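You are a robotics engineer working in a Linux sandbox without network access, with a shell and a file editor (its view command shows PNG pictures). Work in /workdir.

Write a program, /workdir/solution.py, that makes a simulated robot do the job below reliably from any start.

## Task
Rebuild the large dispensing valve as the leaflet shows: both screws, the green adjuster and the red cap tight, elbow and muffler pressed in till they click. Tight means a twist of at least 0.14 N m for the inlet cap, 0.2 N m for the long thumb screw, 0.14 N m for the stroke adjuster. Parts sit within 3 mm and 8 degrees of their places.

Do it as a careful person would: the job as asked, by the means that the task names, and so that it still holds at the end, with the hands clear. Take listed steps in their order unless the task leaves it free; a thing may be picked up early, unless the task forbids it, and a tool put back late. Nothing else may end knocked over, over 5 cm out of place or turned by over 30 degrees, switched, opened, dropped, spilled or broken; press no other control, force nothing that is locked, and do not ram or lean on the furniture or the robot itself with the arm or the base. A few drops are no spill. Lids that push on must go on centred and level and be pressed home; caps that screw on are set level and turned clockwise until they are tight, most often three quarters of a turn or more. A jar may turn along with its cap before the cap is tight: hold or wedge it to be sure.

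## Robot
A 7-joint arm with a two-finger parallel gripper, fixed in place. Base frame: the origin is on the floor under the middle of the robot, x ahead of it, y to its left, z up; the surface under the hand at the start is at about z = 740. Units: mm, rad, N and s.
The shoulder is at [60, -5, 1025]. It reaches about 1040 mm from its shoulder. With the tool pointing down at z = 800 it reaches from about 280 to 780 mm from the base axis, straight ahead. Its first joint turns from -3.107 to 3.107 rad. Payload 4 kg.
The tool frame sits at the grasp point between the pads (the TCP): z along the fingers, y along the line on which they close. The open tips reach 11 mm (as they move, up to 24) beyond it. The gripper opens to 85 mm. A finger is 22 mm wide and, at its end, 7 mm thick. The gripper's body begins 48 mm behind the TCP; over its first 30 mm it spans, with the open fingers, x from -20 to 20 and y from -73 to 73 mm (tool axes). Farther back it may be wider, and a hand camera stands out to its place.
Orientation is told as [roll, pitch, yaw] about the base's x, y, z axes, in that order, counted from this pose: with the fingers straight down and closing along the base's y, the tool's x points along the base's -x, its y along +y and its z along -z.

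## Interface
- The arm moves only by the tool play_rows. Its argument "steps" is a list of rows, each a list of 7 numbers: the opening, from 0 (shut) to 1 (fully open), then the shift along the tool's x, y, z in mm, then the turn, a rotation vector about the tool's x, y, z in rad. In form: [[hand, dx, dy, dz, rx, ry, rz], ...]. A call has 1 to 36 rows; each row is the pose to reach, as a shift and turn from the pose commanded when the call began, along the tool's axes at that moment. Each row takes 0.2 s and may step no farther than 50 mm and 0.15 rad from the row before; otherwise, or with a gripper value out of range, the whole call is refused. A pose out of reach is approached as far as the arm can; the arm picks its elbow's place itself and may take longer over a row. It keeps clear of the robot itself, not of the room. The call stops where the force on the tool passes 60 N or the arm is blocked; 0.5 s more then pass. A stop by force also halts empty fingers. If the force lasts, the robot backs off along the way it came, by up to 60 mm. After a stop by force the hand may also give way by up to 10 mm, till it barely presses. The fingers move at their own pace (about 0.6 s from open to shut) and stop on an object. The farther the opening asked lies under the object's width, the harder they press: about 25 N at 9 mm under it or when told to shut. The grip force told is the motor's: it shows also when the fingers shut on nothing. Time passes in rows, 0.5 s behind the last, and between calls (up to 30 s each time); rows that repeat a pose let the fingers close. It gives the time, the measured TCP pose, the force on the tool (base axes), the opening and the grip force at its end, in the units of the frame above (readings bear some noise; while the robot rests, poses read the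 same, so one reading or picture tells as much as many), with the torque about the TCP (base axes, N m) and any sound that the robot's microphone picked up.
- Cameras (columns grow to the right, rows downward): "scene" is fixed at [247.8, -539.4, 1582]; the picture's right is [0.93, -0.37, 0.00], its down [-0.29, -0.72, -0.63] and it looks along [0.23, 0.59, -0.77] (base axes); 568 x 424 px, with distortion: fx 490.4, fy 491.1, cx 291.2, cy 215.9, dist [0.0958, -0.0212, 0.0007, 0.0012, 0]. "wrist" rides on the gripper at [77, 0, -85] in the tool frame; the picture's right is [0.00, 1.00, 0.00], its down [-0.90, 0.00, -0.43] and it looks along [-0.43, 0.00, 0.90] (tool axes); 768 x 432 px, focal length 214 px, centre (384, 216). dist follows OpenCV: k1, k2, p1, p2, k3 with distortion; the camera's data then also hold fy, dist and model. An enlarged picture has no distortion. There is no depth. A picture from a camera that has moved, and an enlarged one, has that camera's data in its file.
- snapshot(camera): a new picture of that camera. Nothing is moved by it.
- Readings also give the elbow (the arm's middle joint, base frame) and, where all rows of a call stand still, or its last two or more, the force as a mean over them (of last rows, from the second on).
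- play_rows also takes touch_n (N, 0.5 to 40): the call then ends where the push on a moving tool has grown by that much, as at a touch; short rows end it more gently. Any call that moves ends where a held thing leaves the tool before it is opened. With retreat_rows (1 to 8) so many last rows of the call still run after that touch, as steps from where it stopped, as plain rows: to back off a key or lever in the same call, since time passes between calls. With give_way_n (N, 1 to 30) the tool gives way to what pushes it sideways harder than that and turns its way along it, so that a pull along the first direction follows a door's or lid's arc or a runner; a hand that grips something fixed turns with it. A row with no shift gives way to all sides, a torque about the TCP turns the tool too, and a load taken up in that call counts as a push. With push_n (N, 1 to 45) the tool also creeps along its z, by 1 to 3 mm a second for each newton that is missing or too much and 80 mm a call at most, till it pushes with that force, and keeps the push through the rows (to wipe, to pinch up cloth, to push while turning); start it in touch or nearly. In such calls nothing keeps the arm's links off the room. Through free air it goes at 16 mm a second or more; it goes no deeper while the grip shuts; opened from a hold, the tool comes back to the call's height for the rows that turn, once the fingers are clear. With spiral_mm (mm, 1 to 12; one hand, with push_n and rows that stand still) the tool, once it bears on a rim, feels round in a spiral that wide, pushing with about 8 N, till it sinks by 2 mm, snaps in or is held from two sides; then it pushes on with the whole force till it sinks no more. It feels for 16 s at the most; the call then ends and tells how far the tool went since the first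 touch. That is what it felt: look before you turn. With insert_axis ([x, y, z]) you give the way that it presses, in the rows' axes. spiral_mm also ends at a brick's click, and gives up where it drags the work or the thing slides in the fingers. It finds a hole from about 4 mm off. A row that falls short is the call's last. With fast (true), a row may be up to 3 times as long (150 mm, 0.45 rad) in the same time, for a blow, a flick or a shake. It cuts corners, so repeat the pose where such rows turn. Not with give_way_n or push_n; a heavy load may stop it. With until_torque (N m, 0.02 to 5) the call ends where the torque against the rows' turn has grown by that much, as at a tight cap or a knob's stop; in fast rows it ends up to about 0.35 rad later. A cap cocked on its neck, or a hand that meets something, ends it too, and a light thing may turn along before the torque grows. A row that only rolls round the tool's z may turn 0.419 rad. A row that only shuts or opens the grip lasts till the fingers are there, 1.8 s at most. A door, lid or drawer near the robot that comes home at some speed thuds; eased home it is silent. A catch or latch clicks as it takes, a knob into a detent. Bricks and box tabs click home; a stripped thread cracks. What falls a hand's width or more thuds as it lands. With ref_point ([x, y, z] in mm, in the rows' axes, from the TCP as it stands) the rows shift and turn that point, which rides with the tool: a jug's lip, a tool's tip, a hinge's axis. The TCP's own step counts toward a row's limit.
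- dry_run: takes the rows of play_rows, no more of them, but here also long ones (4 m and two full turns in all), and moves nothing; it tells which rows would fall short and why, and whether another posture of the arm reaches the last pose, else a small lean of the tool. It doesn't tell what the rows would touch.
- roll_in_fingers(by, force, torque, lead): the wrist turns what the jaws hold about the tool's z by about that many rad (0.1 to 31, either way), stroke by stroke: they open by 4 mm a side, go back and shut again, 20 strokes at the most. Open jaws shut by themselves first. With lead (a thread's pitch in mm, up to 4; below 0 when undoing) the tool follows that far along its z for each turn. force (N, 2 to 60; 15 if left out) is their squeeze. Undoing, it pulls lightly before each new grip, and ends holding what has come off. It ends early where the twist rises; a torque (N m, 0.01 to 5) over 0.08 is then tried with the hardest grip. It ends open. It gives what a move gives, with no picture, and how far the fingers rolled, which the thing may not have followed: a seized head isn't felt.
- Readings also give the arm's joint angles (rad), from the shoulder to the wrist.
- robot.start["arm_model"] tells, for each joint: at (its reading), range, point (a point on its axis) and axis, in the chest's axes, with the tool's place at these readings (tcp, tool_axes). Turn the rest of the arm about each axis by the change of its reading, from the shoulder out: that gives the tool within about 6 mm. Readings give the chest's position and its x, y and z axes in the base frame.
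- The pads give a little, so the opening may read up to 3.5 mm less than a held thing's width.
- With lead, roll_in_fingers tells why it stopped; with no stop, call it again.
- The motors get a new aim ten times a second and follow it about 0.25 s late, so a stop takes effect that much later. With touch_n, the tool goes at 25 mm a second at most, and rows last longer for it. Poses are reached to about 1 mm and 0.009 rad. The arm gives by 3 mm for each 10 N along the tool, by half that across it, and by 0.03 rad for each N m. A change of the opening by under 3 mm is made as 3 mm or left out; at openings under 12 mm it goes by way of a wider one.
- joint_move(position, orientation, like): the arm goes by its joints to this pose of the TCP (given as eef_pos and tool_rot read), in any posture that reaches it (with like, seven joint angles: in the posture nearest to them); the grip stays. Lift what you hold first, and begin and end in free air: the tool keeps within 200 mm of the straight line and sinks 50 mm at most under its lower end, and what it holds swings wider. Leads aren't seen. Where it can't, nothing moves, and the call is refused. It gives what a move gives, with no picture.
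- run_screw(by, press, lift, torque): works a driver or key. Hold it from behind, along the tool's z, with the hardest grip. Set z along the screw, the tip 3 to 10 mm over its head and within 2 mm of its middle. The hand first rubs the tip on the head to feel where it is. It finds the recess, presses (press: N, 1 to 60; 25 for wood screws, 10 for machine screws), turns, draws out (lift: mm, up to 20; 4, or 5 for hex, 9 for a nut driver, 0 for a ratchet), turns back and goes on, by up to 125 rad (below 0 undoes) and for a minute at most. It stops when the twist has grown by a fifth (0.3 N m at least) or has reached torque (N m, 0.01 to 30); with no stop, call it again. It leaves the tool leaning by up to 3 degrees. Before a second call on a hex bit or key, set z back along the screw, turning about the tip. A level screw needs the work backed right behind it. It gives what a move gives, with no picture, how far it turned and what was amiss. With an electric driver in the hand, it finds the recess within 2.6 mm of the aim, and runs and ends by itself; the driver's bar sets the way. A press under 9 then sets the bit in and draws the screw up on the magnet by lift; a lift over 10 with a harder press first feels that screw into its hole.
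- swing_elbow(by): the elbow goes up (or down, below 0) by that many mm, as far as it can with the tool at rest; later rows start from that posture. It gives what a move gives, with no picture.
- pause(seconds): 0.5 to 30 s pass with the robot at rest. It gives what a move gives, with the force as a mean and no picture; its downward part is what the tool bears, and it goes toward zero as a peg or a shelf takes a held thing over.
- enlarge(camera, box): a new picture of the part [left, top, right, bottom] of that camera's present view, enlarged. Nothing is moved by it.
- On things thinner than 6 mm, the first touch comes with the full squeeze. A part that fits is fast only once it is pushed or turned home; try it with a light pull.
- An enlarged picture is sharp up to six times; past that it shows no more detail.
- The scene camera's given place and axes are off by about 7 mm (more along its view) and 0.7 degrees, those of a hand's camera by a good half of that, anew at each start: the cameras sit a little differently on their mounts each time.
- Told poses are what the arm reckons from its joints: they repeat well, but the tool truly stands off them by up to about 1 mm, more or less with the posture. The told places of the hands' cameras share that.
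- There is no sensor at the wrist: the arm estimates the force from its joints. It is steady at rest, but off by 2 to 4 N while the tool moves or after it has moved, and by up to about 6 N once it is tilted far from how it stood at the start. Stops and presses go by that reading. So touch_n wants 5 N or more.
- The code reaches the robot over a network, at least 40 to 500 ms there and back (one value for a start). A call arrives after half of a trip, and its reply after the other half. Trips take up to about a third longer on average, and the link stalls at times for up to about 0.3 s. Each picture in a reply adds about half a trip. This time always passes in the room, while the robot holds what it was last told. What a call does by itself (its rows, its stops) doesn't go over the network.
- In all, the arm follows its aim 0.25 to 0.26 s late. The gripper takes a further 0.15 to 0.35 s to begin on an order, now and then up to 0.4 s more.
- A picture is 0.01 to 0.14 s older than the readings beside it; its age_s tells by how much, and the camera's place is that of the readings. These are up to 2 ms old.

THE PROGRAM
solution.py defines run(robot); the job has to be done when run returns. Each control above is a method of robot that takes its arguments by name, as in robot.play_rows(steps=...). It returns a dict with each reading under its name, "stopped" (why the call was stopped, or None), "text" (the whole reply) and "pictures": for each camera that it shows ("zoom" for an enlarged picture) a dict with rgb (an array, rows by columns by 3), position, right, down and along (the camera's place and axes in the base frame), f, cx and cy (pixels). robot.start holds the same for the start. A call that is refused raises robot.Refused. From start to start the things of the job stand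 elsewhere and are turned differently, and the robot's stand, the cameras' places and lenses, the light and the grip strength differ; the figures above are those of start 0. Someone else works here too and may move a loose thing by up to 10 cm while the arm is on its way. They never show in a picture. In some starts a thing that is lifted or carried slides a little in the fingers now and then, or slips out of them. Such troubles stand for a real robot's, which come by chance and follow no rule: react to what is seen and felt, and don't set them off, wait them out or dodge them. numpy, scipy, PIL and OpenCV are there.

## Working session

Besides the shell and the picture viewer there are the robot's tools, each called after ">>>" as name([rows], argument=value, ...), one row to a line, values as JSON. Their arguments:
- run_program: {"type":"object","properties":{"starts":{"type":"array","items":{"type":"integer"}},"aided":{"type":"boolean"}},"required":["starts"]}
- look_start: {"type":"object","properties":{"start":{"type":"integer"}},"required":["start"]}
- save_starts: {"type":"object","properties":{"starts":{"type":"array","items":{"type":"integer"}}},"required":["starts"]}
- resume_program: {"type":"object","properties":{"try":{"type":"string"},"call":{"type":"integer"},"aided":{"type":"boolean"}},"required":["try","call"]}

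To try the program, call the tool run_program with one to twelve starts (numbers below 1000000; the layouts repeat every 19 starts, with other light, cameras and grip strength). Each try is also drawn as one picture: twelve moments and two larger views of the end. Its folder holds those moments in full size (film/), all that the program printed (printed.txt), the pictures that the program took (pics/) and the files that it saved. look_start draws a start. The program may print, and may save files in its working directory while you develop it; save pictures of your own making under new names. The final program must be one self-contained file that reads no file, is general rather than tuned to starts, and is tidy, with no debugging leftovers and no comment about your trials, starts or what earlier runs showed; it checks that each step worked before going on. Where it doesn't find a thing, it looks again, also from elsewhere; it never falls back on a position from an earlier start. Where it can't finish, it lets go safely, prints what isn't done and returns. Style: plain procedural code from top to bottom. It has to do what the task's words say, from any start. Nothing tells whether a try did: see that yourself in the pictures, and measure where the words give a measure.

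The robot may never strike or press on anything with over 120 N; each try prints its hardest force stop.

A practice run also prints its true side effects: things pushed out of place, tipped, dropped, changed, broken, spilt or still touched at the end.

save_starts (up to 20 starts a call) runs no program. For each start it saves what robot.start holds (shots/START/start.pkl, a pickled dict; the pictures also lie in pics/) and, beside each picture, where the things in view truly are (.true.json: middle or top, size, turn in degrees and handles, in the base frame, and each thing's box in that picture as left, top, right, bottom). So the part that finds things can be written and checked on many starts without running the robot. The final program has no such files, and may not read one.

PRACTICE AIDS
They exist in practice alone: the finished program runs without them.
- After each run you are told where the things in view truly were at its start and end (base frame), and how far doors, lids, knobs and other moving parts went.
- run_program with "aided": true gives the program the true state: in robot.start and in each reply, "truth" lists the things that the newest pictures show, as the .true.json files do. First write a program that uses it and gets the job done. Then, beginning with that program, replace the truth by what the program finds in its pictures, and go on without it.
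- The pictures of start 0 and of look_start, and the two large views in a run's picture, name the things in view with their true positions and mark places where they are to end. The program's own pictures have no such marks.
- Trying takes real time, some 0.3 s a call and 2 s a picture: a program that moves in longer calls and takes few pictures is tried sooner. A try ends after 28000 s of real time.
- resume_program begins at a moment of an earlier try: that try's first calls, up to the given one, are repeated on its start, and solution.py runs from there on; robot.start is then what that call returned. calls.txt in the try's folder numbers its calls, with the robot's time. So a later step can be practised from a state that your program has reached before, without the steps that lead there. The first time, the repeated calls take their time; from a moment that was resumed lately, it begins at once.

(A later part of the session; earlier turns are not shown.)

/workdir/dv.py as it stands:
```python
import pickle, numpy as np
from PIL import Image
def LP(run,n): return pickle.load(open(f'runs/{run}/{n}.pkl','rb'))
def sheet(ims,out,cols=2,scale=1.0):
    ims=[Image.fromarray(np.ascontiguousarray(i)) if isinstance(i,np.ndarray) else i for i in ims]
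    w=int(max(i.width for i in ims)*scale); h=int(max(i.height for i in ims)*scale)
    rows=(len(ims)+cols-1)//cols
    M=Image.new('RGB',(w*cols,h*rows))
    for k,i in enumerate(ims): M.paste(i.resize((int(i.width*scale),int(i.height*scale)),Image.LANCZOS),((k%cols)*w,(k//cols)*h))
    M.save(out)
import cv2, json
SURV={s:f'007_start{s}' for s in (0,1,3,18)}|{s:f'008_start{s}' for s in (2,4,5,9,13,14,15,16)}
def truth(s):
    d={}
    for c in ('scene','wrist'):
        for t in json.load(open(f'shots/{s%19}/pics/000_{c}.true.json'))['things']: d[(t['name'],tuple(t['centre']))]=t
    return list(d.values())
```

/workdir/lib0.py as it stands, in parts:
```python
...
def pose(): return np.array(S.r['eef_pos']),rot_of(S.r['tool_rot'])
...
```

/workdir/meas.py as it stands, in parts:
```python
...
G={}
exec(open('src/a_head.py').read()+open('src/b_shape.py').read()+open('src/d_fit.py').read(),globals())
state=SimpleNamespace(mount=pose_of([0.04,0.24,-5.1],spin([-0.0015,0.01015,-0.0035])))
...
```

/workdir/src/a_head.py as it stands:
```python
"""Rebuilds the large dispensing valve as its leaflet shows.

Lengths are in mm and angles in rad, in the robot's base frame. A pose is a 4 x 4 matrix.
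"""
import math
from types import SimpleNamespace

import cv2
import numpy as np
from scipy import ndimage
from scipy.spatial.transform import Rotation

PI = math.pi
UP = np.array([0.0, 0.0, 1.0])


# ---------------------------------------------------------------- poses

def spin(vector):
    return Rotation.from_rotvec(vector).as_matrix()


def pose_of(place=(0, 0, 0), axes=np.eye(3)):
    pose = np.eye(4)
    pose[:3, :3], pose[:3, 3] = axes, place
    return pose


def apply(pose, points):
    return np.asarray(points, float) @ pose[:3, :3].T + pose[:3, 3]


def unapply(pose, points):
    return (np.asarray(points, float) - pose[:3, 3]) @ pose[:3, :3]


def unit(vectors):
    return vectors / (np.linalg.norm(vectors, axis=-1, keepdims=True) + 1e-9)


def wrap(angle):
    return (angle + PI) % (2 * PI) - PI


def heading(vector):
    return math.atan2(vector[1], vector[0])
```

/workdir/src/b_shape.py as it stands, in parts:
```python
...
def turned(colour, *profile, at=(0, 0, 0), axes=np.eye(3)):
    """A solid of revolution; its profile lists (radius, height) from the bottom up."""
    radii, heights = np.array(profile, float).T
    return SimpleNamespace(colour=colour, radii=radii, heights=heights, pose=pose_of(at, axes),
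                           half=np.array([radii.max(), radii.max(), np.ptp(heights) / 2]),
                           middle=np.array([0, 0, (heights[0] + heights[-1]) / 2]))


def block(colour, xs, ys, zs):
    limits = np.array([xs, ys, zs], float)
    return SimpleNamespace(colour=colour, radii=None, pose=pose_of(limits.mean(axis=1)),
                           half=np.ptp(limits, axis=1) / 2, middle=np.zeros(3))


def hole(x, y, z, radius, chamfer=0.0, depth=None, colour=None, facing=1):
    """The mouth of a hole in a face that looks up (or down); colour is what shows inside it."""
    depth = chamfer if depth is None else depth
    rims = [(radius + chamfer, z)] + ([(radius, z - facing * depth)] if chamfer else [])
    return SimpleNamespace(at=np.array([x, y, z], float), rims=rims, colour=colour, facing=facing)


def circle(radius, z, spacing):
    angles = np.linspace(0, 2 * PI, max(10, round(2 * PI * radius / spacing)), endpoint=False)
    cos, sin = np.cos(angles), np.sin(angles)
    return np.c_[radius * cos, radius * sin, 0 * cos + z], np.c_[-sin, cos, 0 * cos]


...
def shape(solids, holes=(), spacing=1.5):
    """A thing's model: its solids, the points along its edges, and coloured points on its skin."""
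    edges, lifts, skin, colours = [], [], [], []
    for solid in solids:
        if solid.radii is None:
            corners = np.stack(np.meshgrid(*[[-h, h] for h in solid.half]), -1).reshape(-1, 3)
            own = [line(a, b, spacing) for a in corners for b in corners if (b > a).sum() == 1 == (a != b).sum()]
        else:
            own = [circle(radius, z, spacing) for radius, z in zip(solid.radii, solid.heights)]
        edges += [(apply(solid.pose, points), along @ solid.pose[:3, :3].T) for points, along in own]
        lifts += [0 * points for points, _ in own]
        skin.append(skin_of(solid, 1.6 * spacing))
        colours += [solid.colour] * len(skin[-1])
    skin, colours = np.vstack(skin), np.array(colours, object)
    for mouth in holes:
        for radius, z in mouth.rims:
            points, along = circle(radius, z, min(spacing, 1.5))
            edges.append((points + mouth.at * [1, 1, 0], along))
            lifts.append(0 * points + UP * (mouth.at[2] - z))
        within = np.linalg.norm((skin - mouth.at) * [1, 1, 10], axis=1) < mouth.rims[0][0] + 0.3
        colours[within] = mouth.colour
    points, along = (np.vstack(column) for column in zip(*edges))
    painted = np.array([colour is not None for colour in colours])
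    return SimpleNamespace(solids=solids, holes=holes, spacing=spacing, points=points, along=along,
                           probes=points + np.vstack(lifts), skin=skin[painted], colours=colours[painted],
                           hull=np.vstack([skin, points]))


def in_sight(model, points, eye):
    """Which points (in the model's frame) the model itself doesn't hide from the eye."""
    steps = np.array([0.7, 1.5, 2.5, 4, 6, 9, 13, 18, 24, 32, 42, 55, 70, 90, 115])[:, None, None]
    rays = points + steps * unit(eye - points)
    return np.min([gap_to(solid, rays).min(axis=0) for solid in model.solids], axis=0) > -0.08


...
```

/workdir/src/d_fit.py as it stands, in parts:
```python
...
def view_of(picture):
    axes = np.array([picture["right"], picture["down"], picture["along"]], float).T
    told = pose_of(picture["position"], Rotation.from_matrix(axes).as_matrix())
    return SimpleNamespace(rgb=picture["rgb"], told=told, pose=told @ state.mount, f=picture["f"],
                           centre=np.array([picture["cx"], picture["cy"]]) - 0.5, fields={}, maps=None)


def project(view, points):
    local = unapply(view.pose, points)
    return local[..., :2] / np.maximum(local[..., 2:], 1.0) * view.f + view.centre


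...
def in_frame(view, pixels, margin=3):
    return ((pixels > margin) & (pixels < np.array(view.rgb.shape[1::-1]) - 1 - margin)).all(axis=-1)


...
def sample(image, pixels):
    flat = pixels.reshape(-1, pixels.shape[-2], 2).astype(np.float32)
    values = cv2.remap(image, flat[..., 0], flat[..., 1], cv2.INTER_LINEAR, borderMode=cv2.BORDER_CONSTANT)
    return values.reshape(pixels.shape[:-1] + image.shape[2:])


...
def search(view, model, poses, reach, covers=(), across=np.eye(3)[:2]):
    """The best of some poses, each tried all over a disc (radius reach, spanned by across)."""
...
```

View /workdir/v/a.png

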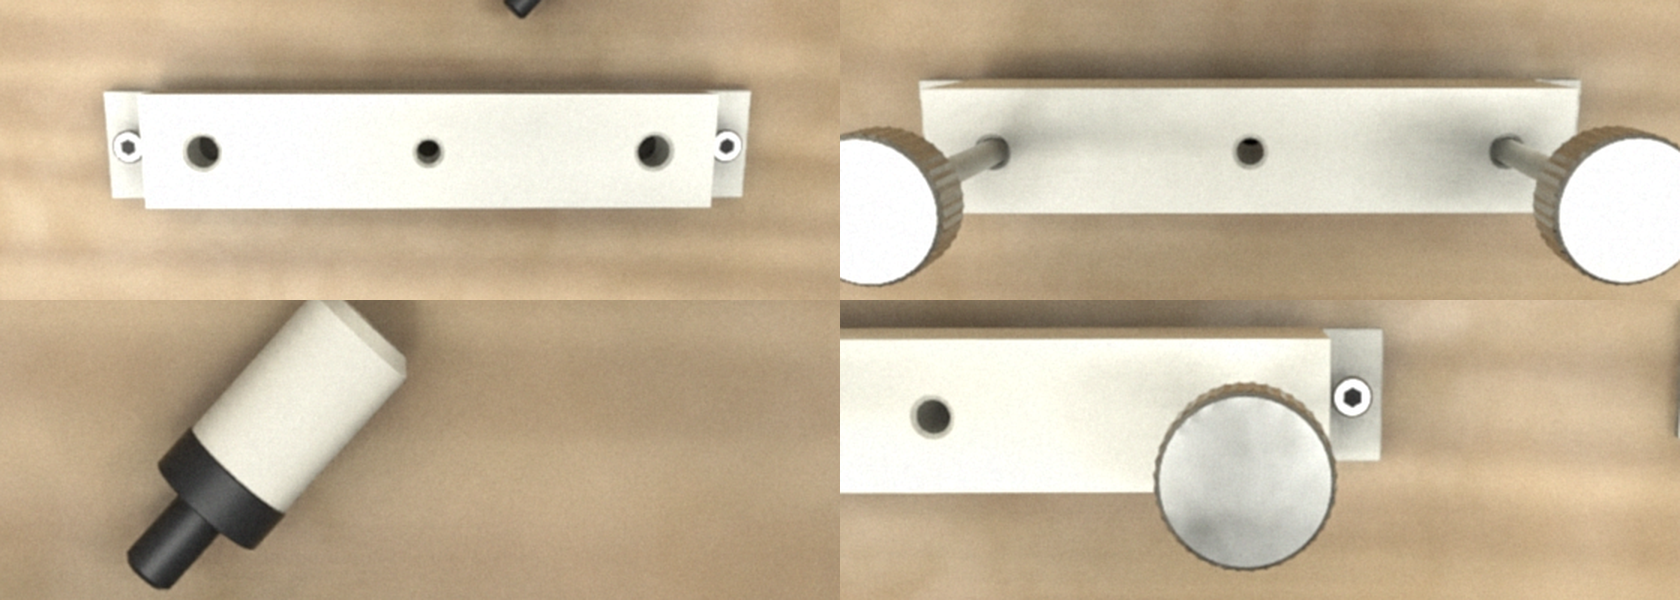

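```bash
cd /workdir; cat > src/c_parts.py <<'EOF'

# ---------------------------------------------------------------- the things of the job
# A part's frame has its origin under its foot and z up, as the part sits in the finished valve.
# The valve's frame has its origin in the mouth of the bore, and x towards the inlet.

def ring(colour, radius, height, *holes):
    return shape([turned(colour, (radius - 1, 0), (radius, 1), (radius, height - 1), (radius - 1, height))], holes, 1.0)


def through(height, radius, chamfer, colour=None):
    return hole(0, 0, height, radius, chamfer, colour=colour), hole(0, 0, 0, radius, chamfer, facing=-1)


def pair(x, z, radius, chamfer):
    return [hole(side * x, 0, z, radius, chamfer) for side in (-1, 1)]


def dowels(foot, top):
    return [turned(None, (2.4, foot), (2.4, top - 1), (1.4, top), at=(side * 23, 0, 0)) for side in (-1, 1)]


def rack(height, holes):
    tabs = [block("white", (side * 84 - 6, side * 84 + 6), (-15, 15), (0, 2)) for side in (-1, 1)]
    bolts = [turned(None, (4.2, 2), (4.2, 6), at=(side * 84, 0, 0)) for side in (-1, 1)]
    return shape([block("white", (-78, 78), (-15, 15), (0, height))] + tabs + bolts,
                 [hole(x, 0, height, radius, 0.9) for x, radius in holes], 2.5)


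SIDEWAYS = spin([0, PI / 2, 0])
VALVE_HEIGHT, INLET_X, SCREW_X, BLUE_X, RED_X = 72.0, 83.0, 35.0, -70.0, -100.0
MODELS = {
    "valve": shape(
        [block("dark", (-60, 115.5), (-42, 42), (-72, -65.5)), block("metal", (-42, 100), (-22, 22), (-40, 0)),
         turned("brass", (10.2, 0), (10.2, 17.6), at=(INLET_X, 0, 0))] + dowels(0, 22)
        + [turned(None, (4.2, -65.5), (4.2, -60.5), at=(x, y, 0)) for x in (-49, 104.5) for y in (-31.2, 31.2)],
        [hole(0, 0, 0, 11, 1), hole(INLET_X, 0, 17.6, 8.1)] + pair(SCREW_X, 0, 3.3, 0.75), 2.5),
    "low rack": rack(19, [(-60, 4.2), (0, 3.2), (60, 4.2)]),
    "tall rack": rack(44, [(-62, 3.3), (0, 3.2), (62, 3.3)]),
    "strainer": shape([turned("metal", (6.2, 0), (7.1, 1), (7.1, 24)), turned("brass", (7.2, 24), (7.2, 28))],
                      [hole(0, 0, 28, 4.9, colour="metal")], 1.0),
    "cap": shape([turned("red", (14, 0), (14, 28.8), (12.8, 30))], [hole(0, 0, 0, 10.5, colour="red", facing=-1)], 1.2),
    "seat": ring("slate", 10.5, 18, hole(0, 0, 18, 3.4, 2.9, 3.3, "dark"), hole(0, 0, 0, 3.3, facing=-1)),
    "lantern ring": ring("brass", 10.5, 15, *through(15, 3.4, 1.5)),
    "packing": ring("white", 10.5, 12, *through(12, 3.3, 1.5)),
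    "plate": shape([block("tan", (-42, 42), (-22, 22), (0, 12))],
                   [hole(0, 0, 12, 11, 0.9)] + pair(23, 12, 2.8, 0.6) + pair(SCREW_X, 12, 3.4, 0.6), 2.0),
    "cylinder": shape([block("metal", (-42, 42), (-22, 22), (0, 46))] + dowels(46, 54),
                      [hole(0, 0, 46, 15, 1.1, colour="metal")] + pair(SCREW_X, 46, 3.4, 0.8), 2.0),
    "buffer ring": ring("orange", 14, 12, *through(12, 7.8, 0.5)),
    "piston": shape(
        [turned("metal", (0.6, 0), (2.95, 4.7), (2.95, 56)),
         turned("metal", (13.6, 56), (14.6, 57), (14.6, 59.7), (14.6, 65.3), (14.6, 68), (13.6, 69)),
         turned("metal", (7, 69), (7, 92.8), (5.8, 94))], (), 1.5),
    "spring": shape([turned("blue", (9.85, 1.2), (9.85, 24.8))],
                    [hole(0, 0, 24.8, 7.6), hole(0, 0, 1.2, 7.6, facing=-1)], 1.0),
    "cup": shape([turned("yellow", (12.6, 0), (12.6, 9.9), (11.4, 11))],
                 [hole(0, 0, 0, 10.3, colour="yellow", facing=-1)], 1.0),
    "cover": shape(
        [block("dark", (-42, 42), (-22, 22), (0, 26)), block("dark", (-112, -42), (-22, 22), (0, 12)),
         turned("metal", (8.7, 26), (8.7, 31))]
        + [turned(None, (radius, 12), (radius, 22), at=(x, 0, 0)) for x, radius in ((BLUE_X, 7.5), (RED_X, 8.5))]
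        + [turned("blue", (6.7, 24.5), (6.7, 27), at=(BLUE_X, 0, 0)),
           turned("red", (7.7, 24.5), (7.7, 27), at=(RED_X, 0, 0))],
        [hole(0, 0, 31, 4.1, 1.1), hole(BLUE_X, 0, 27, 2.9, 0.7), hole(RED_X, 0, 27, 3.9, 0.7)]
        + pair(SCREW_X, 26, 3.4, 1.1), 2.0),
    "screw": shape([turned("metal", (2.2, 0), (2.95, 1), (2.95, 93)), turned("metal", (6, 93), (6, 105)),
                    turned("metal", (12.2, 105), (12.2, 118.2), (11.4, 119))], (), 1.5),
    "adjuster": shape([turned("metal", (2.9, 0), (3.85, 1), (3.85, 9.3)), turned("metal", (7.05, 9.3), (7.05, 37.2)),
                       turned("green", (14.1, 37.2), (14.1, 51), (13.1, 52))], (), 1.2),
    "elbow": shape([turned("metal", (2.2, 0), (3, 1), (3, 13)), turned("blue", (6.5, 13), (6.5, 35.8), (5.3, 37)),
                    turned("blue", (5.5, 0), (5.5, 16), at=(0, 0, 30.3), axes=SIDEWAYS),
                    turned("metal", (4.9, 16), (4.9, 18.9), at=(0, 0, 30.3), axes=SIDEWAYS)], (), 1.0),
    "muffler": shape([turned("dark", (3.1, 0), (3.9, 1), (3.9, 13)), turned("dark", (8.85, 13), (8.85, 20)),
                      turned("white", (8.55, 20), (8.55, 45), (6.6, 47))], (), 1.2),
}

EOF
sed -i 's/np.linalg.norm((skin - mouth.at) \* \[1, 1, 10\], axis=1)/np.linalg.norm((skin - mouth.at) * [1, 1, 20], axis=1)/' src/b_shape.py
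sed -i "s|open('src/b_shape.py').read()+|open('src/b_shape.py').read()+open('src/c_parts.py').read()+|" meas.py
cat > tr.py <<'EOF'
from meas import *
NM={'carbide seat':'seat','lantern ring':'lantern ring','stem packing':'packing','isolator plate':'plate','air cylinder':'cylinder','buffer ring':'buffer ring','closing spring':'spring','spring cup':'cup','cylinder cover':'cover','inlet strainer':'strainer','needle piston':'piston','inlet cap':'cap','long thumb screw':'screw','stroke adjuster':'adjuster','air elbow':'elbow','exhaust muffler':'muffler'}
def tposes(t):
    n=NM[t['name']]; c=np.array(t['centre']); y=math.radians(t['yaw']); H=t['size'][2]
    if t['tilt']==0:
        R=spin([0,0,y]); o=c-[0,0,H/2]
        if n=='cover': return n,[pose_of(o-R[:,0]*35,R@spin([0,0,PI]))]
        return n,[pose_of(o,R)]
    out=[]
    for a in np.radians(np.arange(0,360,90)):
      for roll in ((PI/2,-PI/2) if n=='elbow' else (0,)):
        R=spin([0,0,y+a])@spin([0,math.radians(t['tilt']),0])@spin([0,0,roll])
        out.append(pose_of(c-R[:,2]*H/2-(R[:,0]*6.2 if n=='elbow' else 0),R))
    return n,out
EOF
cat > m_col.py <<'EOF'
from tr import *
state.mount=np.eye(4)
D={}
def add(k,v): D.setdefault(k,[]).append(v)
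for s,run in SURV.items():
    views=[view_of(LP(run,'s%d'%k)['pic']) for k in range(9)]
    allp=np.vstack([v.rgb[::8,::8].reshape(-1,3) for v in views[3:6]]).astype(float)
    w=np.median(allp,0); print(s,w,np.round(np.log(w[[0,2]]/w[1]),2),[int(np.median(v.rgb[...,1])) for v in views])
    for v in views:
        im=np.log(cv2.GaussianBlur(v.rgb.astype('f'),(0,0),0.8)+6)
        F=np.dstack([im[...,0]-im[...,1],im[...,2]-im[...,1],im[...,1]])
        lw=np.log(w+6); F[...,0]-=lw[0]-lw[1]; F[...,1]-=lw[2]-lw[1]
        m=np.hypot(F[...,0],F[...,1])<0.1
        F-=np.median(F[m],0)
        for t in truth(s):
            n,ps=tposes(t); M=MODELS[n]
            if not in_frame(v,project(v,apply(ps[0],M.hull))).all(): continue
            p,sc=search(v,M,ps,9)
            if sc<0.3: continue
            vis=in_sight(M,M.skin,unapply(p,v.pose[:3,3]))
            val=sample(F,project(v,apply(p,M.skin[vis])))
            for c in set(M.colours[vis]): add((c,n),val[M.colours[vis]==c])
            if n=='cap': add(('wood',''),sample(F,project(v,p[:3,3]+circle(45,0,5)[0])))
for k in sorted(D):
    a=np.vstack(D[k]); print(k,len(D[k]),*[np.round(np.percentile(a[:,j],[10,30,50,70,90]),2) for j in range(3)])
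pickle.dump(D,open('col.pkl','wb'))
EOF
time python3 m_col.py
```

```text
0 [178. 160. 130.] [ 0.11 -0.21] [161, 168, 175, 160, 168, 153, 145, 168, 156]
1 [165. 140. 112.] [ 0.16 -0.22] [152, 151, 155, 151, 132, 138, 145, 137, 146]
3 [184. 158. 118.] [ 0.15 -0.29] [170, 183, 186, 160, 151, 163, 139, 206, 164]
18 [201. 190. 155.] [ 0.06 -0.2 ] [175, 194, 190, 205, 174, 186, 165, 195, 181]
2 [183. 152. 117.] [ 0.19 -0.26] [166, 186, 166, 153, 162, 142, 175, 180, 148]
4 [192. 173. 146.] [ 0.1  -0.17] [168, 182, 175, 199, 180, 146, 152, 162, 171]
5 [189. 163. 124.] [ 0.15 -0.27] [172, 174, 178, 164, 165, 160, 159, 169, 163]
9 [176. 162. 131.] [ 0.08 -0.21] [185, 180, 175, 166, 144, 175, 179, 172, 160]
13 [191. 166. 134.] [ 0.14 -0.21] [179, 168, 167, 167, 160, 171, 146, 151, 161]
14 [139. 136. 109.] [ 0.02 -0.22] [140, 154, 148, 144, 105, 142, 143, 146, 137]
15 [199. 171. 137.] [ 0.15 -0.22] [178, 149, 183, 176, 167, 169, 162, 154, 151]
16 [247. 204. 166.] [ 0.19 -0.21] [222, 222, 186, 193, 211, 214, 203, 199, 183]
('blue', 'cover') 8 [-0.5  -0.43 -0.39 -0.33 -0.15] [0.24 0.5  0.55 0.57 0.62] [-0.53 -0.31 -0.17 -0.12 -0.05]
('blue', 'elbow') 12 [-0.7  -0.59 -0.45 -0.3  -0.16] [0.36 0.52 0.61 0.69 0.74] [-0.64 -0.49 -0.4  -0.3  -0.13]
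('blue', 'spring') 14 [-0.53 -0.45 -0.32 -0.19 -0.11] [0.27 0.41 0.55 0.64 0.69] [-1.   -0.85 -0.72 -0.49 -0.3 ]
('brass', 'lantern ring') 15 [-0.16  0.01  0.07  0.12  0.18] [-0.56 -0.4  -0.23 -0.12  0.14] [-0.72 -0.58 -0.42  0.11  0.36]
('brass', 'strainer') 13 [-0.12 -0.07 -0.04  0.    0.06] [-0.36 -0.31 -0.25 -0.18  0.02] [-0.32 -0.1   0.05  0.23  0.37]
('dark', 'cover') 8 [-0.15 -0.14 -0.13 -0.07  0.03] [-0.05  0.13  0.2   0.21  0.22] [-0.95 -0.69 -0.62 -0.57 -0.5 ]
('dark', 'seat') 16 [-0.15 -0.13 -0.1  -0.02  0.08] [-0.11  0.09  0.2   0.23  0.25] [-2.08 -1.7  -1.51 -1.36 -0.99]
('green', 'adjuster') 9 [-0.86 -0.74 -0.56 -0.31 -0.13] [-0.33 -0.28 -0.25 -0.22 -0.1 ] [-0.72 -0.61 -0.46 -0.29 -0.13]
('metal', 'adjuster') 9 [-0.14 -0.11 -0.05 -0.02  0.02] [-0.05  0.01  0.05  0.11  0.17] [-0.7  -0.51 -0.39 -0.25  0.05]
('metal', 'cover') 8 [-0.17 -0.15 -0.14 -0.13 -0.12] [0.16 0.17 0.19 0.21 0.23] [-0.69 -0.1   0.16  0.26  0.35]
('metal', 'cylinder') 9 [-0.17 -0.13 -0.07 -0.    0.01] [-0.02  0.01  0.12  0.19  0.23] [-0.47 -0.34 -0.19  0.23  0.44]
('metal', 'elbow') 12 [-0.17 -0.11 -0.06 -0.03  0.01] [-0.    0.04  0.1   0.17  0.3 ] [-0.6  -0.45 -0.33 -0.18  0.19]
('metal', 'piston') 6 [-0.14 -0.1  -0.05 -0.02  0.  ] [-0.01  0.03  0.07  0.13  0.18] [-0.54 -0.38 -0.27 -0.13  0.22]
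('metal', 'screw') 16 [-0.17 -0.13 -0.12 -0.1  -0.03] [0.03 0.11 0.15 0.17 0.24] [-0.39 -0.2   0.04  0.27  0.45]
('metal', 'strainer') 13 [-0.12 -0.    0.01  0.03  0.05] [-0.25 -0.1  -0.04 -0.01  0.08] [-0.71 -0.59 -0.48 -0.31 -0.03]
('orange', 'buffer ring') 13 [0.19 0.24 0.29 0.34 0.43] [-0.54 -0.37 -0.29 -0.23 -0.18] [-0.72 -0.43 -0.19 -0.03  0.04]
('red', 'cap') 11 [0.28 0.45 0.54 0.63 0.73] [-0.11 -0.08 -0.03  0.07  0.15] [-0.93 -0.78 -0.59 -0.45 -0.28]
('red', 'cover') 8 [0.22 0.45 0.54 0.62 0.83] [-0.28  0.01  0.09  0.12  0.14] [-0.98 -0.67 -0.5  -0.41 -0.25]
('slate', 'seat') 16 [-0.14 -0.02  0.01  0.03  0.05] [-0.08 -0.04  0.01  0.06  0.23] [-1.02 -0.82 -0.66 -0.45 -0.08]
('tan', 'plate') 7 [-0.14 -0.05 -0.03 -0.02  0.03] [-0.12 -0.08 -0.06 -0.04 -0.01] [-0.29  0.1   0.18  0.2   0.22]
('white', 'packing') 15 [-0.17 -0.13 -0.09 -0.06 -0.02] [0.03 0.08 0.12 0.18 0.24] [-0.32 -0.14  0.09  0.32  0.41]
('wood', '') 11 [-0.01 -0.    0.    0.01  0.04] [-0.03 -0.01  0.    0.01  0.02] [-0.1  -0.03  0.    0.04  0.11]
('yellow', 'cup') 13 [-0.15 -0.07 -0.01  0.05  0.1 ] [-0.92 -0.58 -0.53 -0.44 -0.29] [-0.27 -0.05  0.17  0.26  0.31]
real	0m10.068s
user	0m10.139s
sys	0m0.340s
```

```bash
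cd /workdir && ls -la . src && cat src/a_head.py src/b_shape.py
```

```text
.:
total 936
drwxr-xr-x  8 agent agent   4096 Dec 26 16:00 .
drwxr-xr-x 22 root  root    4096 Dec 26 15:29 ..
-rw-r--r--  1 agent agent 863575 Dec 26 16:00 col.pkl
-rw-r--r--  1 agent agent    871 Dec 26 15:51 dv.py
-rw-r--r--  1 agent agent   2159 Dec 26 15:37 lib0.py
-rw-r--r--  1 agent agent   1882 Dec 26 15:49 lib1.py
-rw-r--r--  1 agent agent   1340 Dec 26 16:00 m_col.py
-rw-r--r--  1 agent agent   5121 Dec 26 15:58 m_parts.py
-rw-r--r--  1 agent agent   1273 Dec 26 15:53 m_valve.py
-rw-r--r--  1 agent agent   2127 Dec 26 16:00 meas.py
-rw-r--r--  1 agent agent    543 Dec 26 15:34 mont.py
drwxr-xr-x  2 agent agent   4096 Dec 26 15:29 pics
drwxr-xr-x 28 agent agent   4096 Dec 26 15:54 runs
drwxr-xr-x 21 agent agent   4096 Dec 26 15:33 shots
-rw-r--r--  1 agent agent   2901 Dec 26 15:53 solution.py
drwxr-xr-x  2 agent agent   4096 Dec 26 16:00 src
drwxr-xr-x  3 agent agent   4096 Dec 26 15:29 start0
-rw-r--r--  1 agent agent   1019 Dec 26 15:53 t1.py
-rw-r--r--  1 agent agent    980 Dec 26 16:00 tr.py
-rw-r--r--  1 agent agent   1507 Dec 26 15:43 tri.py
drwxr-xr-x  2 agent agent   4096 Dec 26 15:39 v

src:
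total 36
drwxr-xr-x 2 agent agent 4096 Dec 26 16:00 .
drwxr-xr-x 8 agent agent 4096 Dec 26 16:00 ..
-rw-r--r-- 1 agent agent 1042 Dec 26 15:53 a_head.py
-rw-r--r-- 1 agent agent 6159 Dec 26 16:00 b_shape.py
-rw-r--r-- 1 agent agent 4880 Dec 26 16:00 c_parts.py
-rw-r--r-- 1 agent agent 7689 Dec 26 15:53 d_fit.py
"""Rebuilds the large dispensing valve as its leaflet shows.

Lengths are in mm and angles in rad, in the robot's base frame. A pose is a 4 x 4 matrix.
"""
import math
from types import SimpleNamespace

import cv2
import numpy as np
from scipy import ndimage
from scipy.spatial.transform import Rotation

PI = math.pi
UP = np.array([0.0, 0.0, 1.0])


# ---------------------------------------------------------------- poses

def spin(vector):
    return Rotation.from_rotvec(vector).as_matrix()


def pose_of(place=(0, 0, 0), axes=np.eye(3)):
    pose = np.eye(4)
    pose[:3, :3], pose[:3, 3] = axes, place
    return pose


def apply(pose, points):
    return np.asarray(points, float) @ pose[:3, :3].T + pose[:3, 3]


def unapply(pose, points):
    return (np.asarray(points, float) - pose[:3, 3]) @ pose[:3, :3]


def unit(vectors):
    return vectors / (np.linalg.norm(vectors, axis=-1, keepdims=True) + 1e-9)


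def wrap(angle):
    return (angle + PI) % (2 * PI) - PI


def heading(vector):
    return math.atan2(vector[1], vector[0])


# ---------------------------------------------------------------- shapes

def turned(colour, *profile, at=(0, 0, 0), axes=np.eye(3)):
    """A solid of revolution; its profile lists (radius, height) from the bottom up."""
    radii, heights = np.array(profile, float).T
    return SimpleNamespace(colour=colour, radii=radii, heights=heights, pose=pose_of(at, axes),
                           half=np.array([radii.max(), radii.max(), np.ptp(heights) / 2]),
                           middle=np.array([0, 0, (heights[0] + heights[-1]) / 2]))


def block(colour, xs, ys, zs):
    limits = np.array([xs, ys, zs], float)
    return SimpleNamespace(colour=colour, radii=None, pose=pose_of(limits.mean(axis=1)),
                           half=np.ptp(limits, axis=1) / 2, middle=np.zeros(3))


def hole(x, y, z, radius, chamfer=0.0, depth=None, colour=None, facing=1):
    """The mouth of a hole in a face that looks up (or down); colour is what shows inside it."""
    depth = chamfer if depth is None else depth
    rims = [(radius + chamfer, z)] + ([(radius, z - facing * depth)] if chamfer else [])
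    return SimpleNamespace(at=np.array([x, y, z], float), rims=rims, colour=colour, facing=facing)


def circle(radius, z, spacing):
    angles = np.linspace(0, 2 * PI, max(10, round(2 * PI * radius / spacing)), endpoint=False)
    cos, sin = np.cos(angles), np.sin(angles)
    return np.c_[radius * cos, radius * sin, 0 * cos + z], np.c_[-sin, cos, 0 * cos]


def line(start, end, spacing):
    count = max(1, round(np.linalg.norm(end - start) / spacing))
    points = start + (np.arange(count)[:, None] + 0.5) / count * (end - start)
    return points, np.tile(unit(end - start), (count, 1))


def gap_to(solid, points):
    """Distance of points (in the shape's frame) from a solid; below 0 inside it."""
    local = unapply(solid.pose, points)
    if solid.radii is None:
        over = np.abs(local) - solid.half
    else:
        radius = np.interp(local[..., 2], solid.heights + 1e-6 * np.arange(len(solid.heights)), solid.radii)
        over = np.stack([np.hypot(local[..., 0], local[..., 1]) - radius,
                         np.abs(local[..., 2] - solid.middle[2]) - solid.half[2]], -1)
    return np.linalg.norm(np.maximum(over, 0), axis=-1) + np.minimum(over.max(axis=-1), 0)


def skin_of(solid, spacing):
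    """Points spread over a solid's surface."""
    if solid.radii is None:
        faces = []
        for axis in range(3):
            ticks = [line(-solid.half[[k]], solid.half[[k]], spacing)[0][:, 0] for k in range(3)]
            ticks[axis] = [-solid.half[axis], solid.half[axis]]
            faces.append(np.stack(np.meshgrid(*ticks), -1).reshape(-1, 3))
    else:
        corners = np.c_[np.r_[0, solid.radii, 0], np.r_[solid.heights[0], solid.heights, solid.heights[-1]]]
        faces = [circle(radius, z, spacing)[0] for a, b in zip(corners, corners[1:])
                 if np.linalg.norm(b - a) > 1.5 for radius, z in line(a, b, spacing)[0]]
    return apply(solid.pose, np.vstack(faces))


def shape(solids, holes=(), spacing=1.5):
    """A thing's model: its solids, the points along its edges, and coloured points on its skin."""
    edges, lifts, skin, colours = [], [], [], []
    for solid in solids:
        if solid.radii is None:
            corners = np.stack(np.meshgrid(*[[-h, h] for h in solid.half]), -1).reshape(-1, 3)
            own = [line(a, b, spacing) for a in corners for b in corners if (b > a).sum() == 1 == (a != b).sum()]
        else:
            own = [circle(radius, z, spacing) for radius, z in zip(solid.radii, solid.heights)]
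        edges += [(apply(solid.pose, points), along @ solid.pose[:3, :3].T) for points, along in own]
        lifts += [0 * points for points, _ in own]
        skin.append(skin_of(solid, 1.6 * spacing))
        colours += [solid.colour] * len(skin[-1])
    skin, colours = np.vstack(skin), np.array(colours, object)
    for mouth in holes:
        for radius, z in mouth.rims:
            points, along = circle(radius, z, min(spacing, 1.5))
            edges.append((points + mouth.at * [1, 1, 0], along))
            lifts.append(0 * points + UP * (mouth.at[2] - z))
        within = np.linalg.norm((skin - mouth.at) * [1, 1, 20], axis=1) < mouth.rims[0][0] + 0.3
        colours[within] = mouth.colour
    points, along = (np.vstack(column) for column in zip(*edges))
    painted = np.array([colour is not None for colour in colours])
    return SimpleNamespace(solids=solids, holes=holes, spacing=spacing, points=points, along=along,
                           probes=points + np.vstack(lifts), skin=skin[painted], colours=colours[painted],
                           hull=np.vstack([skin, points]))


def in_sight(model, points, eye):
    """Which points (in the model's frame) the model itself doesn't hide from the eye."""
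    steps = np.array([0.7, 1.5, 2.5, 4, 6, 9, 13, 18, 24, 32, 42, 55, 70, 90, 115])[:, None, None]
    rays = points + steps * unit(eye - points)
    return np.min([gap_to(solid, rays).min(axis=0) for solid in model.solids], axis=0) > -0.08


def outline(model, eye):
    """The points and directions of all edges and contours that show from the eye (model's frame)."""
    found, probes = [(model.points, model.along)], [model.probes]
    for solid in model.solids:
        if solid.radii is None:
            continue
        local = unapply(solid.pose, eye)
        for r0, r1, z0, z1 in zip(solid.radii, solid.radii[1:], solid.heights, solid.heights[1:]):
            cos = (r0 + (r1 - r0) * (local[2] - z0) / max(z1 - z0, 1e-6)) / max(np.hypot(*local[:2]), 1e-6)
            if z1 - z0 < 2.5 or abs(cos) > 0.95:
                continue
            for angle in heading(local) + np.array([-1, 1]) * math.acos(cos):
                out = np.array([math.cos(angle), math.sin(angle), 0])
                ends = apply(solid.pose, [r0 * out + z0 * UP, r1 * out + z1 * UP])
                found.append(line(*ends, 0.7 * model.spacing))
                probes.append(found[-1][0])
    points, along = (np.vstack(column) for column in zip(*found))
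    shown = in_sight(model, np.vstack(probes), eye)
    return points[shown], along[shown]
```

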